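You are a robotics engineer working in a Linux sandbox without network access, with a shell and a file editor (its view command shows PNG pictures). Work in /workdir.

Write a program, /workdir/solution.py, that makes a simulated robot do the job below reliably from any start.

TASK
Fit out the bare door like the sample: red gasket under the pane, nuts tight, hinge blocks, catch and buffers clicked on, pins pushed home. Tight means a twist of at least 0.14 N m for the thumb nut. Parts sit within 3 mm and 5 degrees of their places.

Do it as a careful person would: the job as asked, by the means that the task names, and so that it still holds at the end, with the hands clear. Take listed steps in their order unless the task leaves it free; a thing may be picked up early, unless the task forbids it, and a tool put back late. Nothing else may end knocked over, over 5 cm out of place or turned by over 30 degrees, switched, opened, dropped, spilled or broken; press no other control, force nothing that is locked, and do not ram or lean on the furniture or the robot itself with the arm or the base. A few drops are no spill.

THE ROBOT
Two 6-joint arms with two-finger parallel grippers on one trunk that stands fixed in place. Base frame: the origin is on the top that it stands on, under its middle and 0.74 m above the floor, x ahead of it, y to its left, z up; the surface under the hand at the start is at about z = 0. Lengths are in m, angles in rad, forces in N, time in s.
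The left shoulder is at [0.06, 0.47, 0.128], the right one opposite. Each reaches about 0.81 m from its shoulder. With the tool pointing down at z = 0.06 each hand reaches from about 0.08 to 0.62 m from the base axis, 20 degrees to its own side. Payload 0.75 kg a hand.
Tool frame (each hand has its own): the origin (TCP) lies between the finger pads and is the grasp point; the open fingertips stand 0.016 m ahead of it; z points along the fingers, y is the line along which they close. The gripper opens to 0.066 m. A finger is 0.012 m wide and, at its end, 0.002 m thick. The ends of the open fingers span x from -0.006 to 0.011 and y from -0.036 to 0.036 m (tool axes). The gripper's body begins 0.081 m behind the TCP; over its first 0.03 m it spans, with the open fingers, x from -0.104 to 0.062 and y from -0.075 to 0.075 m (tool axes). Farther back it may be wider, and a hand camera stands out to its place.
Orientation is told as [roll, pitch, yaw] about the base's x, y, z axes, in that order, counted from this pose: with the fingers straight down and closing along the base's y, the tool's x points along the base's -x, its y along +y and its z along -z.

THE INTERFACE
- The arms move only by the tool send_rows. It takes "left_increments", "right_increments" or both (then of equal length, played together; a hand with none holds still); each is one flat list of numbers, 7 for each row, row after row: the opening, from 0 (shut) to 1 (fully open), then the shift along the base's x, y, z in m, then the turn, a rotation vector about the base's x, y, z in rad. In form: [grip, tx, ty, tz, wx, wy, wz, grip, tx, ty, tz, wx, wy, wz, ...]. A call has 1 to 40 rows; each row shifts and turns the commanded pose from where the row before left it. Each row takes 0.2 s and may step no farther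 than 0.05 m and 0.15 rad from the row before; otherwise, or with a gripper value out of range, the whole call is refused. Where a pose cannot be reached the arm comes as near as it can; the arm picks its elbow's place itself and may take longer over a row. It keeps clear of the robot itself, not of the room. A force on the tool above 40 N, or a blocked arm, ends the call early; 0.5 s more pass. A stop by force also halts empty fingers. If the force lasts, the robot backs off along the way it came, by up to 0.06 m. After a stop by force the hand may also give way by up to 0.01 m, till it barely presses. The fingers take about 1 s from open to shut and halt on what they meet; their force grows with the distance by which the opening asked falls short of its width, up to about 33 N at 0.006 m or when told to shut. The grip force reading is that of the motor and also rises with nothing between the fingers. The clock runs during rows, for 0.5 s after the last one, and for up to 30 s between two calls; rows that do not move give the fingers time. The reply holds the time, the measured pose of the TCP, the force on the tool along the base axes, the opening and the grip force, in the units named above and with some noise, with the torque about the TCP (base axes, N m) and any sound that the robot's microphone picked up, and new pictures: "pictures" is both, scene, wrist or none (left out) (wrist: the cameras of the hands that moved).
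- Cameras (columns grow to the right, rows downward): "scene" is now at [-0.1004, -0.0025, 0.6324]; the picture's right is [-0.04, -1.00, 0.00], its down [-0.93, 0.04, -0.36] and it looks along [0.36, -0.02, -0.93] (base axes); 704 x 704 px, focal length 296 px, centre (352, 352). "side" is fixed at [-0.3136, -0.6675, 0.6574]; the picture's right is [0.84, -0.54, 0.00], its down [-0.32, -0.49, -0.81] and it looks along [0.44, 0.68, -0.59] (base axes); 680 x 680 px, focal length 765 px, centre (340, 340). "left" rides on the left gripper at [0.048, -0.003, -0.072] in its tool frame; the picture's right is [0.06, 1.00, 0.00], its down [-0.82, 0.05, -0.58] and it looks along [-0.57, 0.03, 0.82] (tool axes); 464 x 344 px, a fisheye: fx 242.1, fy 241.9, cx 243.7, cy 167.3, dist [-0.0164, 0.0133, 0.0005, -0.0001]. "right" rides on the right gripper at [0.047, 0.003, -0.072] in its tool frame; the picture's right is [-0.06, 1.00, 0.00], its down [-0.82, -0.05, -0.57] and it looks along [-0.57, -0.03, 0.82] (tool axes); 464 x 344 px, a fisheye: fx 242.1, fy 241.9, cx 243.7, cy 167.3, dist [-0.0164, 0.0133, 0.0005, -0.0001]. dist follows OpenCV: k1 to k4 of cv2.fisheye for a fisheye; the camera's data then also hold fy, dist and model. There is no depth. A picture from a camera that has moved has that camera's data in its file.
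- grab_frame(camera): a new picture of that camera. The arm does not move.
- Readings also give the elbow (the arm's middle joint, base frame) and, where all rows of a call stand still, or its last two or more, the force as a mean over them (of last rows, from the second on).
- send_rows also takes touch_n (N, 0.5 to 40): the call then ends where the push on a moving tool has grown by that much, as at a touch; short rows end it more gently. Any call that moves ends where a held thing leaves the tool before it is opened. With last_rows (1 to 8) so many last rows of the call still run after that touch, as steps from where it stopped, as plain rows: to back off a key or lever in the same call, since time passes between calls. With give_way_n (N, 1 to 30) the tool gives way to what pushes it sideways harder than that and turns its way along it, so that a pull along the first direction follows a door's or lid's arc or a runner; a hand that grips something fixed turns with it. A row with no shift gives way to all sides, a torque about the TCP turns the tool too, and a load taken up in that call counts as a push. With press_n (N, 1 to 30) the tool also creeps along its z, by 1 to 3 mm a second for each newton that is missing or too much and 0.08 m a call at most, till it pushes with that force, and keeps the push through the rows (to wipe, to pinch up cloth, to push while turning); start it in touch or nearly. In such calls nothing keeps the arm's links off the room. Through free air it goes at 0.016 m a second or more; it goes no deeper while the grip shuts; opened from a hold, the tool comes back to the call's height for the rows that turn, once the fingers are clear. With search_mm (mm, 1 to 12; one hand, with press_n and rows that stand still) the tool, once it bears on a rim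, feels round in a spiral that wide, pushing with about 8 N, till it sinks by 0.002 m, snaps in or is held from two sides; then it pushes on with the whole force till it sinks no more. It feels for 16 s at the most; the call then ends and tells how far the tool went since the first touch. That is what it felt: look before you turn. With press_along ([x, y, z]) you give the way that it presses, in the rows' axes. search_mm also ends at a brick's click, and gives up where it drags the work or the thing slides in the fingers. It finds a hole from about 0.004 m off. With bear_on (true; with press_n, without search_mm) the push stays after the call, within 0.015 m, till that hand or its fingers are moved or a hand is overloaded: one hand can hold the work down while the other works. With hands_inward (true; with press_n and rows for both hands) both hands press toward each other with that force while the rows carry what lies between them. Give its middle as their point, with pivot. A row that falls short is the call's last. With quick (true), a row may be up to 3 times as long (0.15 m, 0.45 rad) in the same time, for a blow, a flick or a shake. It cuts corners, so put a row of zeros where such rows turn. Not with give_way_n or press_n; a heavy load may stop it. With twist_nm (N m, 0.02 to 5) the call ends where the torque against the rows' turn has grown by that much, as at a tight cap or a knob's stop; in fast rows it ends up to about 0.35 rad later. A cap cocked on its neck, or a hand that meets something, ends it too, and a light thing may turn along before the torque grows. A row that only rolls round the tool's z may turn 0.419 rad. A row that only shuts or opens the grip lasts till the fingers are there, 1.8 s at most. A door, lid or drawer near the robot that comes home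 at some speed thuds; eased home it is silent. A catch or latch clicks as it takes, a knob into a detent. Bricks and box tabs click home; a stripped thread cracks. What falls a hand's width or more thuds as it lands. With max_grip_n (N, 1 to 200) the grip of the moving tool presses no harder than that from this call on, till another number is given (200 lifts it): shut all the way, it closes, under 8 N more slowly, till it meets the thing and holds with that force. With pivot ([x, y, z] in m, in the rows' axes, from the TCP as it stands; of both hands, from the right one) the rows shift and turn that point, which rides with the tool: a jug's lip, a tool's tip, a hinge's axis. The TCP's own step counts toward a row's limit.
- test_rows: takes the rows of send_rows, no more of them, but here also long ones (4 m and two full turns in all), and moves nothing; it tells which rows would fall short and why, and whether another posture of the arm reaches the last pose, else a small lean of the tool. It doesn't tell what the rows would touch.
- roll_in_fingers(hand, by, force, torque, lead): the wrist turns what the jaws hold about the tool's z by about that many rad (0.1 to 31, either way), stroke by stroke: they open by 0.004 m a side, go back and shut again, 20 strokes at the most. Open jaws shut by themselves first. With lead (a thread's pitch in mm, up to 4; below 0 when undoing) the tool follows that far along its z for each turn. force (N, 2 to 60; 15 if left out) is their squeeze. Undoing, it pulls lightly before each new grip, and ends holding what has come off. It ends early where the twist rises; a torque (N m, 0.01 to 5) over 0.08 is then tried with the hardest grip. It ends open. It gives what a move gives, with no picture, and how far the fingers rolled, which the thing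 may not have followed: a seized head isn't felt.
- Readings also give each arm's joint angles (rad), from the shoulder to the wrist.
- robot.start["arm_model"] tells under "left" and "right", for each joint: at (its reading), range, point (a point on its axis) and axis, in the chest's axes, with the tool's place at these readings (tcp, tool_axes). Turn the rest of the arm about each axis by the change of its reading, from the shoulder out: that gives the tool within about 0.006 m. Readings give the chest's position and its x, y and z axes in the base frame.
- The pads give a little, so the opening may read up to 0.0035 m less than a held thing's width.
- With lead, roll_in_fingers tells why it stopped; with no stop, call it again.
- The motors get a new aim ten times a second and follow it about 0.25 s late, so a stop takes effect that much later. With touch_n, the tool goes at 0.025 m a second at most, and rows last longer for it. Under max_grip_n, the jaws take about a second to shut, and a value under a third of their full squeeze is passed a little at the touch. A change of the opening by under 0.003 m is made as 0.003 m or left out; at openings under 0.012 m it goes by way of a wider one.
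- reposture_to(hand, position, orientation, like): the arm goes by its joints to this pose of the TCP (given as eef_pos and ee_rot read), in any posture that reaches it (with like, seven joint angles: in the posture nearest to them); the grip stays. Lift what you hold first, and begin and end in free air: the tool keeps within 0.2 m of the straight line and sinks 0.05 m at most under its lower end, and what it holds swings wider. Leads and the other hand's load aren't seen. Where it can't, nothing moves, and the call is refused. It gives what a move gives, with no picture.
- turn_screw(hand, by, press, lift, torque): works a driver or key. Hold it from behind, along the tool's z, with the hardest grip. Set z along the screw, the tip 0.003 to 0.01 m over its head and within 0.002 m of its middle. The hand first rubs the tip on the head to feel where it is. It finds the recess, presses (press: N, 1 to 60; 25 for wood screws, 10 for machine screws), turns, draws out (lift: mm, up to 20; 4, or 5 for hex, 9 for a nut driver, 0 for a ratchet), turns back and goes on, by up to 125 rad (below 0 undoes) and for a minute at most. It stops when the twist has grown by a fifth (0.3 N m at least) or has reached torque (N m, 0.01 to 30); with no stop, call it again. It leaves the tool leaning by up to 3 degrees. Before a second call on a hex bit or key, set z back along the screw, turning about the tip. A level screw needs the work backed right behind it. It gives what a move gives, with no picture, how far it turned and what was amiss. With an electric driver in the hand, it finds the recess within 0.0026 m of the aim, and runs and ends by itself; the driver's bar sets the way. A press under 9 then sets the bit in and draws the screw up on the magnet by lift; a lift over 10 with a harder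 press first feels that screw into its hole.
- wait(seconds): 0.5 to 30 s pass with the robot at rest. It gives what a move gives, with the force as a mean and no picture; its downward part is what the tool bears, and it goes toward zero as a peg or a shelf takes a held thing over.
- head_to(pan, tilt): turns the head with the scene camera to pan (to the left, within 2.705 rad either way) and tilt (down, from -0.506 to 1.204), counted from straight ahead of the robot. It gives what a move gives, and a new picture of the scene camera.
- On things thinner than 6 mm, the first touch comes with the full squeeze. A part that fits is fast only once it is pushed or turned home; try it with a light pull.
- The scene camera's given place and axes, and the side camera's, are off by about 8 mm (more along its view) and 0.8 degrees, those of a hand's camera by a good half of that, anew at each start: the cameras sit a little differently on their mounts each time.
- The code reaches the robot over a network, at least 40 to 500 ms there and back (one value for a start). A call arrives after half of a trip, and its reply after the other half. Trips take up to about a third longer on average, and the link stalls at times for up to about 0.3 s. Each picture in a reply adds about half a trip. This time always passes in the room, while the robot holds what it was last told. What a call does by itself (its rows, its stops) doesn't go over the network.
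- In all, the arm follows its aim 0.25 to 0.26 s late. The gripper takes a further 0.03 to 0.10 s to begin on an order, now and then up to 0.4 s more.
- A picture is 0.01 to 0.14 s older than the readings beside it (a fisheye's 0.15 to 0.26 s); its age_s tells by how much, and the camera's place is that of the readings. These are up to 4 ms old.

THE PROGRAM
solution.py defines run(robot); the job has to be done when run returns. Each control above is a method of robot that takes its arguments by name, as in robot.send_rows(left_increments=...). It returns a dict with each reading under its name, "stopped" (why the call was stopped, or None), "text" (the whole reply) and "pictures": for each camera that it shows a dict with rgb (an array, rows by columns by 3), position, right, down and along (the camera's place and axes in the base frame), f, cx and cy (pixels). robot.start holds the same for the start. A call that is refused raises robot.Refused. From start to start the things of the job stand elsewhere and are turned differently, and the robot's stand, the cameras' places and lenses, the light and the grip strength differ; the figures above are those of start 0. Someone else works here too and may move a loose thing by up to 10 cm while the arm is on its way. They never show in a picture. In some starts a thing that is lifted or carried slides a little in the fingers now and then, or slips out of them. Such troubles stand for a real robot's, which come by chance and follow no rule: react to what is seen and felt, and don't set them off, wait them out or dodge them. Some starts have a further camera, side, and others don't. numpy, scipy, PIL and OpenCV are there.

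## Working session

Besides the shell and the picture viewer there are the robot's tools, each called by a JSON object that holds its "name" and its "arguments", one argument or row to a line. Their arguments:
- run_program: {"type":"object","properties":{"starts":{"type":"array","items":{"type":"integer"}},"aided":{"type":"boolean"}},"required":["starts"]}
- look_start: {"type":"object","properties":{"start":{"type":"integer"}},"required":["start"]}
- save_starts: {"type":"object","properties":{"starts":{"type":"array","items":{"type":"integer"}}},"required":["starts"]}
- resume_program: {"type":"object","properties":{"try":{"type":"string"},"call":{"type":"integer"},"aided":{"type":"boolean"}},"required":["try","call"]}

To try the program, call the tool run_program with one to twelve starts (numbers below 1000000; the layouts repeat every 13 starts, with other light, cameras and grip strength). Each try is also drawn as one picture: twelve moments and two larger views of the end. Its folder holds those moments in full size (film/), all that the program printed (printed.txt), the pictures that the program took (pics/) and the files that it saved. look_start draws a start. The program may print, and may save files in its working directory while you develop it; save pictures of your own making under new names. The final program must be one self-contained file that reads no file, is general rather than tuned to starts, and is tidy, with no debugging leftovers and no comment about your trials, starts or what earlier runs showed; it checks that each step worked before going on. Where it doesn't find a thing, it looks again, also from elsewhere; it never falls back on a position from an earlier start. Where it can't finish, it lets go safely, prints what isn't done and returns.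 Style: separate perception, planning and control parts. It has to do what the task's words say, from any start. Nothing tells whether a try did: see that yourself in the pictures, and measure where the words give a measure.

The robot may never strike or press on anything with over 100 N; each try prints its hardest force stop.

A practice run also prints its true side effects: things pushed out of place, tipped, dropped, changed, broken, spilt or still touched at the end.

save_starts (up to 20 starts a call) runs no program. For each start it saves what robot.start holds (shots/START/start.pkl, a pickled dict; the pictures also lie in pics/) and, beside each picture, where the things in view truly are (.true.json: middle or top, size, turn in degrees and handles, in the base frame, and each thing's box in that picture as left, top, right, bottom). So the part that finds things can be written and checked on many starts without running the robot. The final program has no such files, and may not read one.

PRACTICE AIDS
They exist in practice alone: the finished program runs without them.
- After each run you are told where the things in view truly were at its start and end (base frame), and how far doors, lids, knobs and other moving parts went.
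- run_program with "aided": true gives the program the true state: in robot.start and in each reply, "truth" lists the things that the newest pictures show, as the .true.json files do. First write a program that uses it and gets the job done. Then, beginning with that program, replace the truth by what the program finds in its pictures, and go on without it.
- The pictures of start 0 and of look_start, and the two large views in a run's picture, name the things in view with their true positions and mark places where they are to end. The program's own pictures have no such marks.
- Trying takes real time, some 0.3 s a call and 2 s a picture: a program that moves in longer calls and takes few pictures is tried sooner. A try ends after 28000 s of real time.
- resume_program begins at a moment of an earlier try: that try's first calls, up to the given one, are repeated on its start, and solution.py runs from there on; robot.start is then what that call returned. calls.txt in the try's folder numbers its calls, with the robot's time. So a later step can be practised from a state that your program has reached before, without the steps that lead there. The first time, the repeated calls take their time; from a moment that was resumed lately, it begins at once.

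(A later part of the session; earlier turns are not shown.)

{"name": "run_program", "arguments": {
  "starts": [26,42,43,44,45,46,47,48,50,53],
  "aided": true
}}

```text
start 26: the program ran to its end; ended at 568 s after 311 calls; force stops 0; side effects: none; picture: runs/018_start26/film.png
truly, at the start (base frame, m): bare housing door middle [0.207, -0.029, 0.016], turned -96.0 degrees; window gasket middle [0.308, 0.232, 0.018], turned -62.0 degrees; laser window pane middle [0.382, 0.272, 0.019], turned -62.0 degrees; glazing bar middle [0.019, 0.29, 0.004], turned -99.0 degrees; glazing bar middle [0.138, 0.234, 0.004], turned -97.0 degrees; hinge pin middle [0.297, -0.264, 0.02], turned 106.0 degrees; hinge pin middle [0.339, -0.267, 0.02], turned 94.0 degrees; thumb nut middle [-0.011, -0.111, 0.007], turned -58.0 degrees; thumb nut middle [0.054, -0.254, 0.007], turned -83.0 degrees; thumb nut middle [0.057, -0.203, 0.007], turned -127.0 degrees; thumb nut middle [-0.004, -0.26, 0.007], turned -123.0 degrees; hinge block middle [0.061, -0.106, 0.016], turned -89.0 degrees; hinge block middle [0.161, -0.287, 0.016], turned -116.0 degrees; magnetic catch middle [0.141, -0.368, 0.009], turned -59.0 degrees; rubber buffer middle [0.126, -0.227, 0.009], turned -89.0 degrees; rubber buffer middle [0.102, -0.271, 0.009], turned -64.0 degrees
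truly, at the end (base frame, m): bare housing door middle [0.201, -0.028, 0.016], turned -95.0 degrees; window gasket middle [0.2, -0.029, 0.004], turned -95.0 degrees; laser window pane middle [0.2, -0.029, 0.009], turned -95.0 degrees; glazing bar middle [0.17, -0.026, 0.016], turned -95.0 degrees; glazing bar middle [0.232, -0.031, 0.016], turned -95.0 degrees; hinge pin middle [0.243, -0.131, 0.026], turned -6.0 degrees; hinge pin middle [0.262, 0.065, 0.026], turned -5.0 degrees; thumb nut middle [-0.011, -0.111, 0.007], turned -58.0 degrees; thumb nut middle [0.054, -0.254, 0.007], turned -83.0 degrees; thumb nut middle [0.057, -0.203, 0.007], turned -127.0 degrees; thumb nut middle [-0.004, -0.26, 0.007], turned -123.0 degrees; hinge block middle [0.243, -0.131, 0.018], turned -95.0 degrees; hinge block middle [0.262, 0.064, 0.018], turned -95.0 degrees; magnetic catch middle [0.141, -0.368, 0.009], turned -59.0 degrees; rubber buffer middle [0.126, -0.227, 0.009], turned -89.0 degrees; rubber buffer middle [0.102, -0.271, 0.009], turned -64.0 degrees

start 42: the program ran to its end; ended at 638 s after 356 calls; force stops 0; side effects: none; picture: runs/018_start42/film.png
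truly, at the start (base frame, m): bare housing door middle [0.185, 0.094, 0.016], turned -100.0 degrees; window gasket middle [0.264, 0.327, 0.018], turned -85.0 degrees; laser window pane middle [0.347, 0.334, 0.019], turned -85.0 degrees; glazing bar middle [0.012, 0.209, 0.004], turned -78.0 degrees; glazing bar middle [0.094, 0.311, 0.004], turned -113.0 degrees; hinge pin middle [0.355, -0.178, 0.02], turned 89.0 degrees; hinge pin middle [0.394, -0.192, 0.02], turned 77.0 degrees; thumb nut middle [-0.01, -0.096, 0.007], turned -108.0 degrees; thumb nut middle [0.047, -0.098, 0.007], turned -75.0 degrees; thumb nut middle [0.028, -0.145, 0.007], turned -57.0 degrees; thumb nut middle [0.059, -0.224, 0.007], turned -106.0 degrees; hinge block middle [0.261, -0.12, 0.016], turned -86.0 degrees; hinge block middle [0.102, -0.114, 0.016], turned -78.0 degrees; magnetic catch middle [0.153, -0.221, 0.009], turned -93.0 degrees; rubber buffer middle [0.139, -0.09, 0.009], turned -57.0 degrees; rubber buffer middle [0.082, -0.181, 0.009], turned -92.0 degrees
truly, at the end (base frame, m): bare housing door middle [0.179, 0.098, 0.016], turned -98.0 degrees; window gasket middle [0.178, 0.098, 0.004], turned -98.0 degrees; laser window pane middle [0.179, 0.098, 0.009], turned -98.0 degrees; glazing bar middle [0.148, 0.102, 0.016], turned -98.0 degrees; glazing bar middle [0.209, 0.093, 0.016], turned -98.0 degrees; hinge pin middle [0.244, 0.188, 0.026], turned 172.0 degrees; hinge pin middle [0.216, -0.007, 0.026], turned -7.0 degrees; thumb nut middle [-0.01, -0.096, 0.007], turned -108.0 degrees; thumb nut middle [0.047, -0.098, 0.007], turned -75.0 degrees; thumb nut middle [0.028, -0.145, 0.007], turned -57.0 degrees; thumb nut middle [0.059, -0.224, 0.007],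 turned -106.0 degrees; hinge block middle [0.216, -0.007, 0.018], turned -98.0 degrees; hinge block middle [0.244, 0.187, 0.018], turned 82.0 degrees; magnetic catch middle [0.153, -0.221, 0.009], turned -93.0 degrees; rubber buffer middle [0.139, -0.09, 0.009], turned -57.0 degrees; rubber buffer middle [0.082, -0.181, 0.009], turned -92.0 degrees

start 43: the program ran to its end; ended at 272 s after 120 calls; force stops 0; side effects: none; picture: runs/018_start43/film.png
truly, at the start (base frame, m): bare housing door middle [0.151, 0.055, 0.016], turned -98.0 degrees; window gasket middle [0.231, 0.344, 0.018], turned -115.0 degrees; laser window pane middle [0.307, 0.308, 0.019], turned -115.0 degrees; glazing bar middle [0.014, 0.3, 0.004], turned -120.0 degrees; glazing bar middle [0.092, 0.283, 0.004], turned -99.0 degrees; hinge pin middle [0.335, -0.18, 0.02], turned 64.0 degrees; hinge pin middle [0.364, -0.209, 0.02], turned 52.0 degrees; thumb nut middle [0.007, -0.105, 0.007], turned -89.0 degrees; thumb nut middle [0.053, -0.116, 0.007], turned -79.0 degrees; thumb nut middle [-0.002, -0.158, 0.007], turned -116.0 degrees; thumb nut middle [-0.007, -0.321, 0.007], turned -84.0 degrees; hinge block middle [0.293, -0.094, 0.016], turned -91.0 degrees; hinge block middle [0.191, -0.191, 0.016], turned -103.0 degrees; magnetic catch middle [0.149, -0.247, 0.009], turned -112.0 degrees; rubber buffer middle [0.033, -0.067, 0.009], turned -82.0 degrees; rubber buffer middle [0.076, -0.221, 0.009], turned -125.0 degrees
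truly, at the end (base frame, m): bare housing door middle [0.151, 0.056, 0.016], turned -98.0 degrees; window gasket middle [0.162, 0.114, 0.004], turned -105.0 degrees; laser window pane middle [0.307, 0.308, 0.019], turned -115.0 degrees; glazing bar middle [0.014, 0.3, 0.004], turned -120.0 degrees; glazing bar middle [0.092, 0.283, 0.004], turned -99.0 degrees; hinge pin middle [0.335, -0.18, 0.02], turned 64.0 degrees; hinge pin middle [0.364, -0.209, 0.02], turned 52.0 degrees; thumb nut middle [0.007, -0.105, 0.007], turned -89.0 degrees; thumb nut middle [0.053, -0.116, 0.007], turned -79.0 degrees; thumb nut middle [-0.002, -0.158, 0.007], turned -116.0 degrees; thumb nut middle [-0.007, -0.321, 0.007], turned -84.0 degrees; hinge block middle [0.293, -0.094, 0.016], turned -91.0 degrees; hinge block middle [0.191, -0.191, 0.016], turned -103.0 degrees; magnetic catch middle [0.149, -0.247, 0.009], turned -112.0 degrees; rubber buffer middle [0.033, -0.067, 0.009], turned -82.0 degrees; rubber buffer middle [0.076, -0.221, 0.009], turned -125.0 degrees
The gasket at (0, 0) mm on the door: the left hand was stopped: stopped in row 20 (left hand): the held thing left the tool; the commanded pose is now the measured one.
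The gasket at (0, 0) mm on the door: the gasket has left the hand.
The gasket at (0, 0) mm on the door: the gasket is not where it was seen.
The gasket at (0, 0) mm on the door: the left hand was stopped: stopped in row 4 (left hand): the held thing left the tool; the commanded pose is now the measured one.
The gasket at (0, 0) mm on the door: the gasket has left the hand.
The gasket at (0, 0) mm on the door: the gasket is not where it was seen.
The gasket at (0, 0) mm on the door: the left hand was stopped: stopped in row 4 (left hand): the held thing left the tool; the commanded pose is now the measured one.
The gasket at (0, 0) mm on the door: the gasket has left the hand.
The gasket at (0, 0) mm on the door: the gasket is not where it was seen.
The gasket at (0, 0) mm on the door: the left hand was stopped: stopped in row 4 (left hand): the held thing left the tool; the commanded pose is now the measured one.

start 44: the program ran to its end; ended at 570 s after 290 calls; force stops 0; side effects: none; picture: runs/018_start44/film.png
truly, at the start (base frame, m): bare housing door middle [0.158, -0.026, 0.016], turned -102.0 degrees; window gasket middle [0.163, 0.233, 0.018], turned -89.0 degrees; laser window pane middle [0.247, 0.234, 0.019], turned -89.0 degrees; glazing bar middle [-0.01, 0.268, 0.004], turned -103.0 degrees; glazing bar middle [0.066, 0.194, 0.004], turned -116.0 degrees; hinge pin middle [0.239, -0.252, 0.02], turned 99.0 degrees; hinge pin middle [0.279, -0.259, 0.02], turned 87.0 degrees; thumb nut middle [0.027, -0.113, 0.007], turned -99.0 degrees; thumb nut middle [0.01, -0.215, 0.007], turned -74.0 degrees; thumb nut middle [0.046, -0.283, 0.007], turned -98.0 degrees; thumb nut middle [0.044, -0.34, 0.007], turned -54.0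 degrees; hinge block middle [0.137, -0.194, 0.016], turned -62.0 degrees; hinge block middle [0.185, -0.303, 0.016], turned -100.0 degrees; magnetic catch middle [0.149, -0.367, 0.009], turned -80.0 degrees; rubber buffer middle [0.052, -0.194, 0.009], turned -73.0 degrees; rubber buffer middle [0.039, -0.149, 0.009], turned -84.0 degrees
truly, at the end (base frame, m): bare housing door middle [0.155, -0.026, 0.016], turned -102.0 degrees; window gasket middle [0.154, -0.026, 0.004], turned -102.0 degrees; laser window pane middle [0.155, -0.026, 0.009], turned -102.0 degrees; glazing bar middle [0.125, -0.019, 0.016], turned -102.0 degrees; glazing bar middle [0.185, -0.032, 0.016], turned -102.0 degrees; hinge pin middle [0.185, -0.133, 0.026], turned -13.0 degrees; hinge pin middle [0.226, 0.06, 0.026], turned 168.0 degrees; thumb nut middle [0.027, -0.113, 0.007], turned -99.0 degrees; thumb nut middle [0.01, -0.215, 0.007], turned -74.0 degrees; thumb nut middle [0.046, -0.283, 0.007], turned -98.0 degrees; thumb nut middle [0.044, -0.34, 0.007], turned -54.0 degrees; hinge block middle [0.185, -0.133, 0.018], turned -102.0 degrees; hinge block middle [0.226, 0.059, 0.018], turned -102.0 degrees; magnetic catch middle [0.149, -0.367, 0.009], turned -80.0 degrees; rubber buffer middle [0.052, -0.194, 0.009], turned -73.0 degrees; rubber buffer middle [0.039, -0.149, 0.009], turned -84.0 degrees

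start 45: the program ran to its end; ended at 725 s after 486 calls; force stops 0; side effects: none; picture: runs/018_start45/film.png
truly, at the start (base frame, m): bare housing door middle [0.199, 0.06, 0.016], turned -112.0 degrees; window gasket middle [0.289, 0.321, 0.018], turned -97.0 degrees; laser window pane middle [0.373, 0.311, 0.019], turned -97.0 degrees; glazing bar middle [0.007, 0.197, 0.004], turned -94.0 degrees; glazing bar middle [0.154, 0.271, 0.004], turned -101.0 degrees; hinge pin middle [0.349, -0.175, 0.02], turned 87.0 degrees; hinge pin middle [0.387, -0.191, 0.02], turned 75.0 degrees; thumb nut middle [-0.018, -0.175, 0.007], turned -96.0 degrees; thumb nut middle [0.052, -0.199, 0.007], turned -105.0 degrees; thumb nut middle [0.042, -0.257, 0.007], turned -116.0 degrees; thumb nut middle [-0.003, -0.351, 0.007], turned -76.0 degrees; hinge block middle [0.27, -0.173, 0.016], turned -120.0 degrees; hinge block middle [0.149, -0.12, 0.016], turned -125.0 degrees; magnetic catch middle [0.144, -0.255, 0.009], turned -77.0 degrees; rubber buffer middle [0.161, -0.181, 0.009], turned -102.0 degrees; rubber buffer middle [0.207, -0.184, 0.009], turned -120.0 degrees
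truly, at the end (base frame, m): bare housing door middle [0.199, 0.06, 0.016], turned -112.0 degrees; window gasket middle [0.199, 0.059, 0.004], turned -112.0 degrees; laser window pane middle [0.199, 0.059, 0.009], turned -112.0 degrees; glazing bar middle [0.17, 0.072, 0.016], turned -112.0 degrees; glazing bar middle [0.228, 0.048, 0.016], turned -112.0 degrees; hinge pin middle [0.349, -0.175, 0.02], turned 87.0 degrees; hinge pin middle [0.387, -0.191, 0.02], turned 75.0 degrees; thumb nut middle [-0.018, -0.175, 0.007], turned -96.0 degrees; thumb nut middle [0.052, -0.199, 0.007], turned -105.0 degrees; thumb nut middle [0.042, -0.257, 0.007], turned -116.0 degrees; thumb nut middle [-0.003, -0.351, 0.007], turned -76.0 degrees; hinge block middle [0.187, -0.12, 0.009], turned -128.0 degrees; hinge block middle [0.284, 0.132, 0.018], turned -112.0 degrees; magnetic catch middle [0.144, -0.255, 0.009], turned -77.0 degrees; rubber buffer middle [0.161, -0.181, 0.009], turned -102.0 degrees; rubber buffer middle [0.207, -0.184, 0.009], turned -120.0 degrees
The hinge block at (98, 52) mm on the door: it does not go in.
The hinge block at (98, 52) mm on the door: it does not go in.
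The hinge block at (98, 52) mm on the door: the hinge block is not where it was seen.
The hinge block at (98, 52) mm on the door: the hinge block is not where it was seen.
The hinge block at (98, 52) mm on the door: the hinge block is not where it was seen.
The hinge block at (98, 52) mm on the door: no loose hinge block is to be found.
The hinge block at (98, 52) mm on the door: no loose hinge block is to be found.
The hinge block at (98, 52) mm on the door: no loose hinge block is to be found.
The hinge block at (98, 52) mm on the door: no loose hinge block is to be found.
The hinge block at (98, 52) mm on the door: no loose hinge block is to be found.

start 46: the program ran to its end; ended at 1421 s after 747 calls; force stops 0; side effects: none; picture: runs/018_start46/film.png
truly, at the start (base frame, m): bare housing door middle [0.217, 0.053, 0.016], turned -79.0 degrees; window gasket middle [0.211, 0.304, 0.018], turned -79.0 degrees; laser window pane middle [0.293, 0.32, 0.019], turned -79.0 degrees; glazing bar middle [0.005, 0.224, 0.004], turned -88.0 degrees; glazing bar middle [0.046, 0.191, 0.004], turned -92.0 degrees; hinge pin middle [0.284, -0.216, 0.02], turned 107.0 degrees; hinge pin middle [0.325, -0.218, 0.02], turned 95.0 degrees; thumb nut middle [0.02, -0.096, 0.007], turned -90.0 degrees; thumb nut middle [0.061, -0.215, 0.007], turned -86.0 degrees; thumb nut middle [-0.017, -0.194, 0.007], turned -90.0 degrees; thumb nut middle [0.057, -0.268, 0.007], turned -93.0 degrees; hinge block middle [0.171, -0.15, 0.016], turned -99.0 degrees; hinge block middle [0.134, -0.157, 0.016], turned -99.0 degrees; magnetic catch middle [0.203, -0.335, 0.009], turned -111.0 degrees; rubber buffer middle [0.058, -0.15, 0.009], turned -94.0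 degrees; rubber buffer middle [0.139, -0.246, 0.009], turned -118.0 degrees
truly, at the end (base frame, m): bare housing door middle [0.198, 0.033, 0.016], turned -92.0 degrees; window gasket middle [0.198, 0.033, 0.004], turned -92.0 degrees; laser window pane middle [0.198, 0.034, 0.009], turned -92.0 degrees; glazing bar middle [0.167, 0.035, 0.016], turned -92.0 degrees; glazing bar middle [0.229, 0.032, 0.016], turned -93.0 degrees; hinge pin middle [0.254, 0.13, 0.026], turned -2.0 degrees; hinge pin middle [0.255, -0.026, 0.007], turned -3.0 degrees; thumb nut middle [0.02, -0.096, 0.007], turned -90.0 degrees; thumb nut middle [0.061, -0.215, 0.007], turned -86.0 degrees; thumb nut middle [-0.017, -0.194, 0.007], turned -90.0 degrees; thumb nut middle [0.057, -0.268, 0.007], turned -93.0 degrees; hinge block middle [0.254, 0.129, 0.018], turned -92.0 degrees; hinge block middle [0.245, -0.067, 0.018], turned -93.0 degrees; magnetic catch middle [0.203, -0.335, 0.009], turned -111.0 degrees; rubber buffer middle [0.058, -0.15, 0.009], turned -94.0 degrees; rubber buffer middle [0.139, -0.246, 0.009], turned -118.0 degrees
The hinge pin at (80, 52) mm on the door: it does not go home.
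The hinge pin at (80, 52) mm on the door: it does not go home.
The hinge pin at (80, 52) mm on the door: it does not go home.
The hinge pin at (80, 52) mm on the door: it is not in its block.
The hinge pin at (80, 52) mm on the door: the hinge pin is not where it was seen.
The hinge pin at (80, 52) mm on the door: the hinge pin is not where it was seen.
The hinge pin at (80, 52) mm on the door: the hinge pin is not where it was seen.
The hinge pin at (80, 52) mm on the door: no loose hinge pin is to be found.
The hinge pin at (80, 52) mm on the door: no loose hinge pin is to be found.
The hinge pin at (80, 52) mm on the door: no loose hinge pin is to be found.

start 47: the program ran to its end; ended at 564 s after 320 calls; force stops 0; side effects: none; picture: runs/018_start47/film.png
truly, at the start (base frame, m): bare housing door middle [0.201, 0.033, 0.016], turned -122.0 degrees; window gasket middle [0.194, 0.303, 0.018], turned -108.0 degrees; laser window pane middle [0.273, 0.277, 0.019], turned -108.0 degrees; glazing bar middle [0.01, 0.211, 0.004], turned -107.0 degrees; glazing bar middle [0.077, 0.305, 0.004], turned -102.0 degrees; hinge pin middle [0.258, -0.259, 0.02], turned 86.0 degrees; hinge pin middle [0.296, -0.276, 0.02], turned 74.0 degrees; thumb nut middle [0.022, -0.103, 0.007], turned -103.0 degrees; thumb nut middle [0.119, -0.151, 0.007], turned -70.0 degrees; thumb nut middle [0.033, -0.255, 0.007], turned -81.0 degrees; thumb nut middle [0.016, -0.294, 0.007], turned -91.0 degrees; hinge block middle [0.153, -0.22, 0.016], turned -57.0 degrees; hinge block middle [0.171, -0.275, 0.016], turned -67.0 degrees; magnetic catch middle [0.183, -0.348, 0.009], turned -64.0 degrees; rubber buffer middle [0.192, -0.171, 0.009],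 turned -74.0 degrees; rubber buffer middle [-0.017, -0.18, 0.009], turned -113.0 degrees
truly, at the end (base frame, m): bare housing door middle [0.199, 0.036, 0.016], turned -120.0 degrees; window gasket middle [0.199, 0.037, 0.004], turned -120.0 degrees; laser window pane middle [0.199, 0.036, 0.009], turned -120.0 degrees; glazing bar middle [0.226, 0.02, 0.016], turned -120.0 degrees; glazing bar middle [0.172, 0.051, 0.016], turned -120.0 degrees; hinge pin middle [0.195, -0.075, 0.026], turned 151.0 degrees; hinge pin middle [0.293, 0.096, 0.026], turned 150.0 degrees; thumb nut middle [0.022, -0.103, 0.007], turned -103.0 degrees; thumb nut middle [0.119, -0.151, 0.007], turned -70.0 degrees; thumb nut middle [0.033, -0.255, 0.007], turned -81.0 degrees; thumb nut middle [0.016, -0.294, 0.007], turned -91.0 degrees; hinge block middle [0.195, -0.075, 0.018], turned -120.0 degrees; hinge block middle [0.292, 0.096, 0.018], turned 60.0 degrees; magnetic catch middle [0.183, -0.348, 0.009], turned -64.0 degrees; rubber buffer middle [0.192, -0.171, 0.009], turned -74.0 degrees; rubber buffer middle [-0.017, -0.18, 0.009], turned -113.0 degrees
The pane at (0, 0) mm on the door: the left hand was stopped: stopped in row 12 (left hand): the held thing left the tool; the commanded pose is now the measured one.
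The pane at (0, 0) mm on the door: the pane has left the hand.

start 48: the program ran to its end; ended at 563 s after 300 calls; force stops 0; side effects: none; picture: runs/018_start48/film.png
truly, at the start (base frame, m): bare housing door middle [0.194, 0.028, 0.016], turned -82.0 degrees; window gasket middle [0.218, 0.357, 0.018], turned -97.0 degrees; laser window pane middle [0.302, 0.347, 0.019], turned -97.0 degrees; glazing bar middle [-0.017, 0.337, 0.004], turned -96.0 degrees; glazing bar middle [0.068, 0.259, 0.004], turned -60.0 degrees; hinge pin middle [0.277, -0.197, 0.02], turned 89.0 degrees; hinge pin middle [0.315, -0.211, 0.02], turned 77.0 degrees; thumb nut middle [0.043, -0.085, 0.007], turned -72.0 degrees; thumb nut middle [0.029, -0.158, 0.007], turned -73.0 degrees; thumb nut middle [0.008, -0.213, 0.007], turned -117.0 degrees; thumb nut middle [0.032, -0.255, 0.007], turned -84.0 degrees; hinge block middle [0.147, -0.147, 0.016], turned -105.0 degrees; hinge block middle [0.173, -0.195, 0.016], turned -98.0 degrees; magnetic catch middle [0.263, -0.339, 0.009], turned -59.0 degrees; rubber buffer middle [-0.005, -0.091, 0.009], turned -122.0 degrees; rubber buffer middle [0.091, -0.156, 0.009], turned -101.0 degrees
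truly, at the end (base frame, m): bare housing door middle [0.188, 0.028, 0.016], turned -82.0 degrees; window gasket middle [0.188, 0.028, 0.004], turned -82.0 degrees; laser window pane middle [0.189, 0.027, 0.009], turned -82.0 degrees; glazing bar middle [0.219, 0.031, 0.016], turned -82.0 degrees; glazing bar middle [0.158, 0.023, 0.016], turned -82.0 degrees; hinge pin middle [0.227, 0.133, 0.026], turned 8.0 degrees; hinge pin middle [0.253, -0.063, 0.026], turned -172.0 degrees; thumb nut middle [0.043, -0.085, 0.007], turned -72.0 degrees; thumb nut middle [0.029, -0.158, 0.007], turned -73.0 degrees; thumb nut middle [0.008, -0.213, 0.007], turned -117.0 degrees; thumb nut middle [0.032, -0.255, 0.007], turned -84.0 degrees; hinge block middle [0.227, 0.132, 0.018], turned -83.0 degrees; hinge block middle [0.253, -0.062, 0.018], turned -82.0 degrees; magnetic catch middle [0.263, -0.339, 0.009], turned -59.0 degrees; rubber buffer middle [-0.005, -0.091, 0.009], turned -122.0 degrees; rubber buffer middle [0.091, -0.156, 0.009], turned -101.0 degrees

start 50: the program ran to its end; ended at 692 s after 327 calls; force stops 0; side effects: none; picture: runs/018_start50/film.png
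truly, at the start (base frame, m): bare housing door middle [0.166, 0.041, 0.016], turned -73.0 degrees; window gasket middle [0.195, 0.307, 0.018], turned -61.0 degrees; laser window pane middle [0.269, 0.348, 0.019], turned -61.0 degrees; glazing bar middle [-0.008, 0.219, 0.004], turned -86.0 degrees; glazing bar middle [0.051, 0.32, 0.004], turned -106.0 degrees; hinge pin middle [0.247, -0.197, 0.02], turned 106.0 degrees; hinge pin middle [0.288, -0.2, 0.02], turned 94.0 degrees; thumb nut middle [-0.016, -0.152, 0.007], turned -109.0 degrees; thumb nut middle [0.049, -0.13, 0.007], turned -111.0 degrees; thumb nut middle [0.027, -0.219, 0.007], turned -93.0 degrees; thumb nut middle [-0.012, -0.25, 0.007], turned -73.0 degrees; hinge block middle [0.132, -0.176, 0.016], turned -104.0 degrees; hinge block middle [0.185, -0.136, 0.016], turned -116.0 degrees; magnetic catch middle [0.036, -0.313, 0.009], turned -65.0 degrees; rubber buffer middle [0.177, -0.2, 0.009], turned -124.0 degrees; rubber buffer middle [0.078, -0.186, 0.009], turned -74.0 degrees
truly, at the end (base frame, m): bare housing door middle [0.16, 0.036, 0.016], turned -77.0 degrees; window gasket middle [0.161, 0.036, 0.004], turned -76.0 degrees; laser window pane middle [0.16, 0.036, 0.009], turned -77.0 degrees; glazing bar middle [0.191, 0.043, 0.016], turned -76.0 degrees; glazing bar middle [0.13, 0.028, 0.016], turned 103.0 degrees; hinge pin middle [0.234, -0.048, 0.026], turned -166.0 degrees; hinge pin middle [0.188, 0.145, 0.026], turned 13.0 degrees; thumb nut middle [-0.016, -0.152, 0.007], turned -109.0 degrees; thumb nut middle [0.049, -0.13, 0.007], turned -111.0 degrees; thumb nut middle [0.027, -0.219, 0.007], turned -93.0 degrees; thumb nut middle [-0.012, -0.25, 0.007],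 turned -73.0 degrees; hinge block middle [0.188, 0.144, 0.018], turned -77.0 degrees; hinge block middle [0.234, -0.047, 0.018], turned -77.0 degrees; magnetic catch middle [0.036, -0.313, 0.009], turned -65.0 degrees; rubber buffer middle [0.177, -0.2, 0.009], turned -124.0 degrees; rubber buffer middle [0.078, -0.186, 0.009], turned -74.0 degrees
The glazing bar at (0, -31) mm on the door: the glazing bar is not where it was seen.

start 53: the program ran to its end; ended at 262 s after 171 calls; force stops 6, the hardest at 44 N; side effects: door is still touched; picture: runs/018_start53/film.png
truly, at the start (base frame, m): bare housing door middle [0.194, 0.075, 0.016], turned -111.0 degrees; window gasket middle [0.233, 0.345, 0.018], turned -91.0 degrees; laser window pane middle [0.317, 0.343, 0.019], turned -91.0 degrees; glazing bar middle [0.01, 0.279, 0.004], turned -107.0 degrees; glazing bar middle [0.124, 0.333, 0.004], turned -63.0 degrees; hinge pin middle [0.248, -0.2, 0.02], turned 70.0 degrees; hinge pin middle [0.28, -0.226, 0.02], turned 58.0 degrees; thumb nut middle [0.047, -0.167, 0.007], turned -96.0 degrees; thumb nut middle [0.049, -0.08, 0.007], turned -113.0 degrees; thumb nut middle [0.041, -0.209, 0.007], turned -115.0 degrees; thumb nut middle [0.028, -0.311, 0.007], turned -110.0 degrees; hinge block middle [0.236, -0.096, 0.016], turned -83.0 degrees; hinge block middle [0.153, -0.207, 0.016], turned -87.0 degrees; magnetic catch middle [0.149, -0.34, 0.009], turned -97.0 degrees; rubber buffer middle [0.105, -0.095, 0.009], turned -55.0 degrees; rubber buffer middle [0.092, -0.222, 0.009], turned -83.0 degrees
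truly, at the end (base frame, m): bare housing door middle [0.194, 0.075, 0.016], turned -111.0 degrees; window gasket middle [0.192, 0.072, 0.009], turned -111.0 degrees; laser window pane middle [0.319, 0.341, 0.019], turned -91.0 degrees; glazing bar middle [0.01, 0.279, 0.004], turned -107.0 degrees; glazing bar middle [0.124, 0.333, 0.004], turned -63.0 degrees; hinge pin middle [0.248, -0.2, 0.02], turned 70.0 degrees; hinge pin middle [0.28, -0.226, 0.02], turned 58.0 degrees; thumb nut middle [0.047, -0.167, 0.007], turned -96.0 degrees; thumb nut middle [0.049, -0.08, 0.007], turned -113.0 degrees; thumb nut middle [0.041, -0.209, 0.007], turned -115.0 degrees; thumb nut middle [0.028, -0.311, 0.007], turned -110.0 degrees; hinge block middle [0.236, -0.096, 0.016], turned -83.0 degrees; hinge block middle [0.153, -0.207, 0.016], turned -87.0 degrees; magnetic catch middle [0.149, -0.34, 0.009], turned -97.0 degrees; rubber buffer middle [0.105, -0.095, 0.009], turned -55.0 degrees; rubber buffer middle [0.092, -0.222, 0.009], turned -83.0 degrees
The gasket at (0, 0) mm on the door: the left hand was stopped: stopped in row 10 (left hand): the held thing left the tool; the commanded pose is now the measured one.
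The gasket at (0, 0) mm on the door: the gasket has left the hand.
The gasket at (0, 0) mm on the door: the left hand was stopped: stopped in row 3 (left hand): the force on the tool passed its limit at 44 N (the readings are from after the stop); the commanded pose is now the measured one.
The gasket at (0, 0) mm on the door: the left hand was stopped: stopped in row 3 (left hand): the force on the tool passed its limit at 43 N (the readings are from after the stop); the commanded pose is now the measured one.
The gasket at (0, 0) mm on the door: the left hand was stopped: stopped in row 4 (left hand): the force on the tool passed its limit at 44 N (the readings are from after the stop); the commanded pose is now the measured one.
The gasket at (0, 0) mm on the door: the gasket cannot be made out.
The gasket at (0, 0) mm on the door: the left hand was stopped: stopped in row 2 (left hand): the force on the tool passed its limit at 40 N (the readings are from after the stop); the commanded pose is now the measured one.
The gasket at (0, 0) mm on the door: it does not lie in its place.
The gasket at (0, 0) mm on the door: the left hand was stopped: stopped in row 4 (left hand): the force on the tool passed its limit at 40 N (the readings are from after the stop); the commanded pose is now the measured one.
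The gasket at (0, 0) mm on the door: the left hand was stopped: stopped in row 3 (left hand): the force on the tool passed its limit at 40 N (the readings are from after the stop); the commanded pose is now the measured one.
```

```bash
cd /workdir && awk '/TAKE.*gasket/{f=1} f' runs/018_start43/notes.txt | cut -c1-230 | head -70
```

```text
[43 106s] TAKE left gasket [ 237.3  340.1   16.0]
[45 113s]   locate gasket wood sur 0 share 1.00 64/64 66/66 30/30 [-0.2  0.3  0.0  0.0  0.0 -3.2]
[46 113s]   grasp turn 180 lean 0.0 crowd 0.02 1
[47 116s]   locate gasket wood sur 1 share 1.00 61/61 63/63 30/30 [-0.2  0.2  0.0  0.0  0.0  0.9]
[50 120s]   gripped w 34.2 miss [  0.6  -0.5   1.8  -0.2 -13.0  -9.2] F [ 1.0 -1.2  1.2]
[51 122s]   held | sur 1 share 0.99 [ 0.3  0.2  0.2 -4.8 -0.6 -6.7] | sur 1 share 0.99 [ 1.1  0.2  0.8 -4.7  2.6 -6.8] w 34.1
[52 122s] PLACE left gasket at (0, 0) mm on the door
[54 129s]   > send_rows STOP:stopped in row 20 (left hand): the held thing left the tool; the commanded pose is now the measured one stopped in row 20 (left hand): the held thing left the tool; the commanded pose is now the measur
[54 129s] TROUBLE the left hand was stopped: stopped in row 20 (left hand): the held thing left the tool; the commanded pose is now the measured one
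[55 130s]   held | NONE  | sur 18 share 0.22 [  1.7   0.5   1.7  -2.3 517.5  -6.6] w 32.5
[56 130s] PLACE left gasket at (0, 0) mm on the door
[58 133s]   door ok sur 1 share 0.97 6/7 46/47 44/45 [-0.4 -0.0 -0.3 -0.9  1.4  0.5]
[58 133s]   held | NONE  | NONE  w 32.5
[58 133s] TROUBLE the gasket has left the hand
[59 135s] TAKE left gasket [ 160.0   54.0    0.0]
[61 137s]   locate gasket mat sur 2 share 0.34 26/62 0/5 30/66 0/30 [ -4.3   1.0   0.0   0.0   0.0 -90.4]
[63 140s] TROUBLE the gasket is not where it was seen
[67 154s]   locate gasket steel sur 1 share 1.00 68/68 30/30 68/68 30/30 [  1.5   2.3   0.0   0.0   0.0 -20.3]
[68 160s] TAKE left gasket [ 169.6  115.6    2.0]
[70 166s]   locate gasket steel sur 0 share 1.01 64/64 1/0 66/66 30/30 [ 0.0 -0.2  0.0  0.0  0.0  1.7]
[71 166s]   grasp turn 180 lean 0.0 crowd 0.00 1
[72 170s]   locate gasket steel sur 0 share 0.96 57/60 59/62 30/30 [ 0.4 -0.1  0.0  0.0  0.0  2.8]
[75 174s]   gripped w 50.8 miss [-0.7 -1.0  0.5 -9.2  3.0 -8.7] F [-1.6 -0.3  4.6]
[76 176s]   > send_rows STOP:stopped in row 4 (left hand): the held thing left the tool; the commanded pose is now the measured one stopped in row 4 (left hand): the held thing left the tool; the commanded pose is now the measured
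[76 176s] TROUBLE the left hand was stopped: stopped in row 4 (left hand): the held thing left the tool; the commanded pose is now the measured one
[77 178s]   held | NONE  | sur 26 share 0.53 [ -1.6  -0.2 -10.5   0.3   0.1 -21.5] w 32.5
[78 178s] PLACE left gasket at (0, 0) mm on the door
[80 182s]   door ok sur 0 share 1.00 53/54 46/46 44/43 [-0.3  0.0 -0.2  0.2 -0.2  0.5]
[80 182s]   held | NONE  | NONE  w 32.5
[80 182s] TROUBLE the gasket has left the hand
[81 184s] TAKE left gasket [ 161.1   55.4    0.0]
[83 185s]   locate gasket mat sur 4 share 0.37 27/61 0/4 32/66 0/30 [  -5.5    1.4    0.0    0.0    0.0 -128.8]
[85 189s] TROUBLE the gasket is not where it was seen
[89 202s]   locate gasket steel sur 0 share 1.00 68/68 30/30 68/68 30/30 [ 0.5  1.2  0.0  0.0  0.0  7.4]
[90 209s] TAKE left gasket [ 169.7  114.3    2.0]
[92 215s]   locate gasket steel sur 0 share 1.00 62/62 65/65 30/30 [ 0.3  0.2  0.0  0.0  0.0 -1.2]
[93 215s]   grasp turn 180 lean 0.0 crowd 0.00 1
[94 218s]   locate gasket steel sur 0 share 0.96 58/61 60/63 30/30 [ 0.2  0.1 -0.0  0.0  0.0  0.9]
[97 222s]   gripped w 50.8 miss [ 0.1 -1.9  0.2 -8.9 -0.1 -4.5] F [-0.3  2.4  2.2]
[98 224s]   > send_rows STOP:stopped in row 4 (left hand): the held thing left the tool; the commanded pose is now the measured one stopped in row 4 (left hand): the held thing left the tool; the commanded pose is now the measured
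[98 224s] TROUBLE the left hand was stopped: stopped in row 4 (left hand): the held thing left the tool; the commanded pose is now the measured one
[99 226s]   held | sur 8 share 0.23 [-0.0  0.5 -0.2 -0.2  1.0  4.9] | sur 13 share 0.56 [-0.9 -0.5 -9.3  0.5 19.3 -2.9] w 32.5
[100 226s] PLACE left gasket at (0, 0) mm on the door
[102 229s]   door ok sur 0 share 0.99 53/53 46/47 44/44 [-0.1  0.0  0.2  1.5  0.4  0.3]
[102 229s]   held | NONE  | NONE  w 32.5
[102 229s] TROUBLE the gasket has left the hand
[103 231s] TAKE left gasket [ 159.5   53.1    0.0]
[105 233s]   locate gasket mat sur 3 share 0.36 26/61 0/2 31/66 0/30 [  -4.2    1.1    0.0    0.0    0.0 -115.5]
[107 236s] TROUBLE the gasket is not where it was seen
[111 250s]   locate gasket steel sur 0 share 1.00 68/68 30/30 68/68 30/30 [  0.9   1.4   0.0   0.0   0.0 -18.6]
[112 256s] TAKE left gasket [ 170.1  113.5    2.0]
[114 262s]   locate gasket steel sur 0 share 1.00 62/62 64/64 30/30 [ 0.1  0.7  0.0  0.0  0.0 -1.8]
[115 262s]   grasp turn 180 lean 0.0 crowd 0.00 1
[116 265s]   locate gasket steel sur 1 share 0.96 58/61 60/63 30/30 [ 0.3  0.7  0.0  0.0  0.0  0.8]
[119 270s]   gripped w 50.8 miss [-0.9 -1.6  0.4 -4.0  2.7 -3.0] F [ 0.4 -0.4  1.8]
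[120 272s]   > send_rows STOP:stopped in row 4 (left hand): the held thing left the tool; the commanded pose is now the measured one stopped in row 4 (left hand): the held thing left the tool; the commanded pose is now the measure
[120 272s] TROUBLE the left hand was stopped: stopped in row 4 (left hand): the held thing left the tool; the commanded pose is now the measured one
[120 272s] Traceback (most recent call last):
  File "solution.py", line 2206, in run
    job.fit(SEATS[i])
    ~~~~~~~^^^^^^^^^^
  File "solution.py", line 2116, in fit
    raise Trouble(f"the {seat} could not be fitted")
<run_path>.Trouble: the gasket at (0, 0) mm on the door could not be fitted

[120 272s] END
```

```bash
cd /workdir && awk '/TAKE.*gasket/{f=1} f' runs/018_start53/notes.txt | cut -c1-230 | head -90
```

```text
[42 92s] TAKE left gasket [ 231.5  345.9   16.0]
[44 99s]   locate gasket wood sur 0 share 1.01 65/65 9/8 66/66 30/30 [ 0.0 -0.4  0.0  0.0  0.0  0.8]
[45 99s]   grasp turn 180 lean 0.0 crowd 0.00 1
[46 101s]   locate gasket wood sur 1 share 1.00 63/63 66/66 30/30 [-0.4 -0.7  0.0  0.0  0.0 -2.0]
[49 105s]   gripped w 34.3 miss [ 1.2 -0.9  0.4 -8.5 -2.3  1.2] F [ 0.3  0.3  3.1]
[50 106s]   held | sur 1 share 1.00 [ 0.5 -0.4  0.0 -3.6  0.8 -0.4] | sur 1 share 1.00 [ 1.5 -0.3  0.8 -3.4  4.7 -0.8] w 34.3
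[51 106s] PLACE left gasket at (0, 0) mm on the door
[53 110s]   > send_rows STOP:stopped in row 10 (left hand): the held thing left the tool; the commanded pose is now the measured one stopped in row 10 (left hand): the held thing left the tool; the commanded pose is now the measur
[53 110s] TROUBLE the left hand was stopped: stopped in row 10 (left hand): the held thing left the tool; the commanded pose is now the measured one
[54 111s]   held | NONE  | NONE  w 33.0
[54 111s] TROUBLE the gasket has left the hand
[54 111s] TAKE left gasket [ 216.7  255.3    0.0]
[56 113s]   locate gasket mat sur 3 share 0.44 23/66 0/11 52/65 0/30 [ -4.5   0.4   0.0   0.0   0.0 100.4]
[58 115s]   locate gasket mat sur 3 share 1.01 55/55 60/59 30/30 [ -0.5   4.4   0.0   0.0   0.0 -14.2]
[59 115s]   grasp turn 180 lean 0.0 crowd 0.41 1
[60 118s]   locate gasket mat sur 4 share 0.62 9/61 66/66 23/30 [  2.1   0.2   0.0   0.0   0.0 -62.3]
[63 122s]   > send_rows STOP:stopped in row 3 (left hand): the force on the tool passed its limit at 44 N (the readings are from after the stop); the commanded pose is now the measured one stopped in row 3 (left hand): the force o
[63 122s] TROUBLE the left hand was stopped: stopped in row 3 (left hand): the force on the tool passed its limit at 44 N (the readings are from after the stop); the commanded pose is now the measured one
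[64 124s] TAKE left gasket [ 216.7  255.3    0.0]
[66 126s]   locate gasket mat sur 4 share 0.45 33/66 0/30 54/66 0/30 [ -4.3   0.4   0.0   0.0   0.0 106.0]
[68 128s]   locate gasket mat sur 3 share 0.97 50/55 61/60 30/30 [ -0.8   4.0   0.0   0.0   0.0 -22.5]
[69 128s]   grasp turn 180 lean 0.0 crowd 0.40 1
[70 132s]   locate gasket mat sur 3 share 0.68 12/61 64/64 29/30 [  1.2   0.3   0.0   0.0   0.0 -29.2]
[73 136s]   > send_rows STOP:stopped in row 3 (left hand): the force on the tool passed its limit at 43 N (the readings are from after the stop); the commanded pose is now the measured one stopped in row 3 (left hand): the force o
[73 136s] TROUBLE the left hand was stopped: stopped in row 3 (left hand): the force on the tool passed its limit at 43 N (the readings are from after the stop); the commanded pose is now the measured one
[74 138s] TAKE left gasket [ 216.7  255.3    0.0]
[76 139s]   locate gasket mat sur 4 share 0.46 33/66 0/30 55/66 0/30 [-4.5  0.5  0.0  0.0  0.0 99.5]
[78 142s]   locate gasket mat sur 3 share 0.99 54/55 60/60 30/30 [ -0.6   4.3   0.0   0.0   0.0 -17.1]
[79 142s]   grasp turn 180 lean 0.0 crowd 0.36 1
[80 145s]   locate gasket mat sur 3 share 0.54 60/60 12/61 10/30 [-1.0  1.7  0.0  0.0  0.0 40.0]
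[83 149s]   > send_rows STOP:stopped in row 4 (left hand): the force on the tool passed its limit at 44 N (the readings are from after the stop); the commanded pose is now the measured one stopped in row 4 (left hand): the force o
[83 149s] TROUBLE the left hand was stopped: stopped in row 4 (left hand): the force on the tool passed its limit at 44 N (the readings are from after the stop); the commanded pose is now the measured one
[84 151s] TAKE left gasket [ 216.7  255.3    0.0]
[86 153s]   locate gasket mat sur 5 share 0.54 40/66 0/16 56/66 0/30 [-3.8  0.4  0.0  0.0  0.0 95.1]
[87 153s]   grasp turn 180 lean 0.0 crowd 0.00 1
[88 155s]   locate gasket mat sur 2 share 0.40 50/63 13/64 0/30 [-0.2 -0.0  0.0  0.0  0.0 32.5]
[90 157s]   locate gasket mat sur 4 share 0.54 53/66 0/30 50/66 0/30 [ 0.2 -0.0  0.0  0.0  0.0  3.5]
[91 157s]   grasp turn 180 lean 0.0 crowd 0.00 1
[92 159s]   locate gasket mat sur 2 share 0.40 47/61 14/63 0/30 [-0.3 -0.0  0.0  0.0  0.0 28.7]
[94 161s]   locate gasket mat sur 3 share 0.62 46/64 0/4 55/66 0/30 [-0.1  0.0  0.0  0.0  0.0 -2.5]
[95 161s]   grasp turn 180 lean 0.0 crowd 0.00 1
[96 164s]   locate gasket mat sur 2 share 0.40 48/62 14/64 0/30 [-0.0 -0.0  0.0  0.0  0.0 29.5]
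[98 166s]   locate gasket mat sur 3 share 0.62 49/65 0/8 55/66 0/30 [ 0.1  0.0  0.0  0.0  0.0 -2.4]
[99 166s]   grasp turn 180 lean 0.0 crowd 0.00 1
[100 168s]   locate gasket mat sur 2 share 0.40 49/63 14/65 0/30 [-0.1 -0.0  0.0  0.0  0.0 31.8]
[100 168s] TROUBLE the gasket cannot be made out
[103 175s] TAKE left gasket [ 211.0  275.4   16.0]
[105 181s]   locate gasket wood sur 5 share 0.72 54/63 59/65 0/30 [ 2.6 -0.3  0.0  0.0  0.0 23.7]
[106 181s]   grasp turn 180 lean 0.0 crowd 0.07 1
[107 183s]   locate gasket wood sur 3 share 0.47 15/61 58/64 0/30 [ -0.4   0.2   0.0   0.0   0.0 -21.6]
[109 185s]   locate gasket wood sur 5 share 0.77 57/64 5/2 62/66 0/30 [-0.1  1.1  0.0  0.0  0.0  3.1]
[110 185s]   grasp turn 180 lean 0.0 crowd 0.00 1
[111 187s]   locate gasket wood sur 2 share 0.48 14/62 1/0 61/66 0/30 [ -0.2   0.5   0.0   0.0   0.0 -24.7]
[113 189s]   locate gasket wood sur 5 share 0.79 59/65 12/7 62/66 0/30 [-0.1 -0.1  0.0  0.0  0.0  0.4]
[114 189s]   grasp turn 180 lean 0.0 crowd 0.00 1
[115 191s]   locate gasket wood sur 2 share 0.48 16/60 59/65 0/30 [  0.2   0.2   0.0   0.0   0.0 -23.8]
[117 193s]   locate gasket mat sur 4 share 0.84 45/64 2/6 66/66 27/30 [ 0.2  0.7  0.0  0.0  0.0  3.7]
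[118 193s]   grasp turn 180 lean 0.0 crowd 0.40 1
[119 196s]   locate gasket mat sur 3 share 0.54 63/63 13/64 9/30 [  0.0   2.4   0.0   0.0   0.0  39.8]
[121 198s]   > send_rows STOP:stopped in row 2 (left hand): the force on the tool passed its limit at 40 N (the readings are from after the stop); the commanded pose is now the measured one stopped in row 2 (left hand): the force 
[121 198s] TROUBLE the left hand was stopped: stopped in row 2 (left hand): the force on the tool passed its limit at 40 N (the readings are from after the stop); the commanded pose is now the measured one
[122 200s] TAKE left gasket [ 211.0  275.4   16.0]
[124 202s]   locate gasket wood sur 6 share 0.76 57/63 2/0 62/66 0/30 [  2.3   0.1   0.0   0.0   0.0  21.8]
[125 202s]   grasp turn 180 lean 0.0 crowd 0.02 1
[126 204s]   locate gasket wood sur 2 share 0.48 17/62 59/65 0/30 [  0.5   0.2   0.0   0.0   0.0 -17.6]
[128 206s]   locate gasket wood sur 5 share 0.81 59/65 22/15 62/66 0/30 [-0.1  0.1  0.0  0.0  0.0  1.8]
[129 206s]   grasp turn 180 lean 0.0 crowd 0.00 1
[130 208s]   locate gasket wood sur 3 share 0.47 15/60 57/63 0/30 [  0.7   0.1   0.0   0.0   0.0 -16.1]
[132 210s]   locate gasket wood sur 5 share 0.79 59/64 9/6 63/66 0/30 [ 0.5  0.1  0.0  0.0  0.0  1.5]
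[133 210s]   grasp turn 180 lean 0.0 crowd 0.00 1
[134 212s]   locate gasket wood sur 2 share 0.50 18/61 59/64 0/30 [  0.3   0.3   0.0   0.0   0.0 -16.3]
[136 214s]   locate gasket wood sur 6 share 0.86 61/66 30/18 63/66 0/30 [-0.0 -0.3  0.0  0.0  0.0  3.6]
[137 214s]   grasp turn 180 lean 0.0 crowd 0.00 1
[138 216s]   locate gasket wood sur 3 share 0.53 21/62 1/0 61/66 0/30 [  0.5   1.2   0.0   0.0   0.0 -17.8]
[142 221s]   gripped w 50.7 miss [ 0.7 -1.7  1.6 -6.5 -0.8 -4.2] F [-0.3 -0.5  3.3]
[143 223s]   held | sur 2 share 0.33 [ 0.0 -1.1 -0.2  0.1 -1.3 12.8] | sur 10 share 1.00 [  5.5  -0.1  -9.4  -7.5 -61.0   6.1] w 34.3
[143 223s]   SLID
[144 223s] PLACE left gasket at (0, 0) mm on the door
[146 227s]   door ok sur 42 share 0.94 54/54 47/52 46/51 [-1.1 -0.1  3.3  1.0 18.9  0.0]
[146 227s]   held | sur 13 share 1.03 [ 0.4  0.2 -0.7 -6.1  5.4 -2.3] | sur 4 share 0.99 [ -1.8  -0.0  -3.3 -11.2  -3.5  -1.8] w 34.3
[147 228s]   door ok sur 13 share 0.93 52/53 45/49 43/48 [-0.4 -0.6 -0.4  0.2  5.9  1.0]
[147 228s]   held | sur 2 share 1.01 [ 0.0 -0.0 -0.1 -5.6 -2.9 -0.1] | sur 2 share 1.01 [ -1.6  -0.1  -1.3  -6.9 -10.3   0.4] w 34.3
[150 232s]   gasket at [ 0.1 -0.2  5.9] F [-1.0  4.3  8.7]
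[152 236s]   door ok sur 9 share 0.96 69/69 68/71 42/46 [-0.4  0.2  1.4 -0.7  6.6 -2.2]
[152 236s]   SEATED sur 9 share 1.00 65/65 62/62 30/30 [  3.2  -0.0   2.6 -10.8 -64.5  -0.9]
[153 240s]   door ok sur 3 share 0.96 33/40 58/62 70/70 75/75 [ 1.4 -0.2 -0.0  0.1  4.0  3.3]
[153 240s]   SEATED sur 10 share 0.95 52/52 30/30 2/2 64/68 13/17 [  3.1   0.7   2.7 -26.1 -63.4   6.7]
[153 240s] TROUBLE it does not lie in its place
[153 240s] TAKE left gasket [ 193.8   75.8    4.7]
[155 244s]   locate gasket steel sur 3 share 0.99 66/66 20/21 66/66 30/30 [-2.5 -0.9 -0.0 -0.0 -0.0 -6.9]
```

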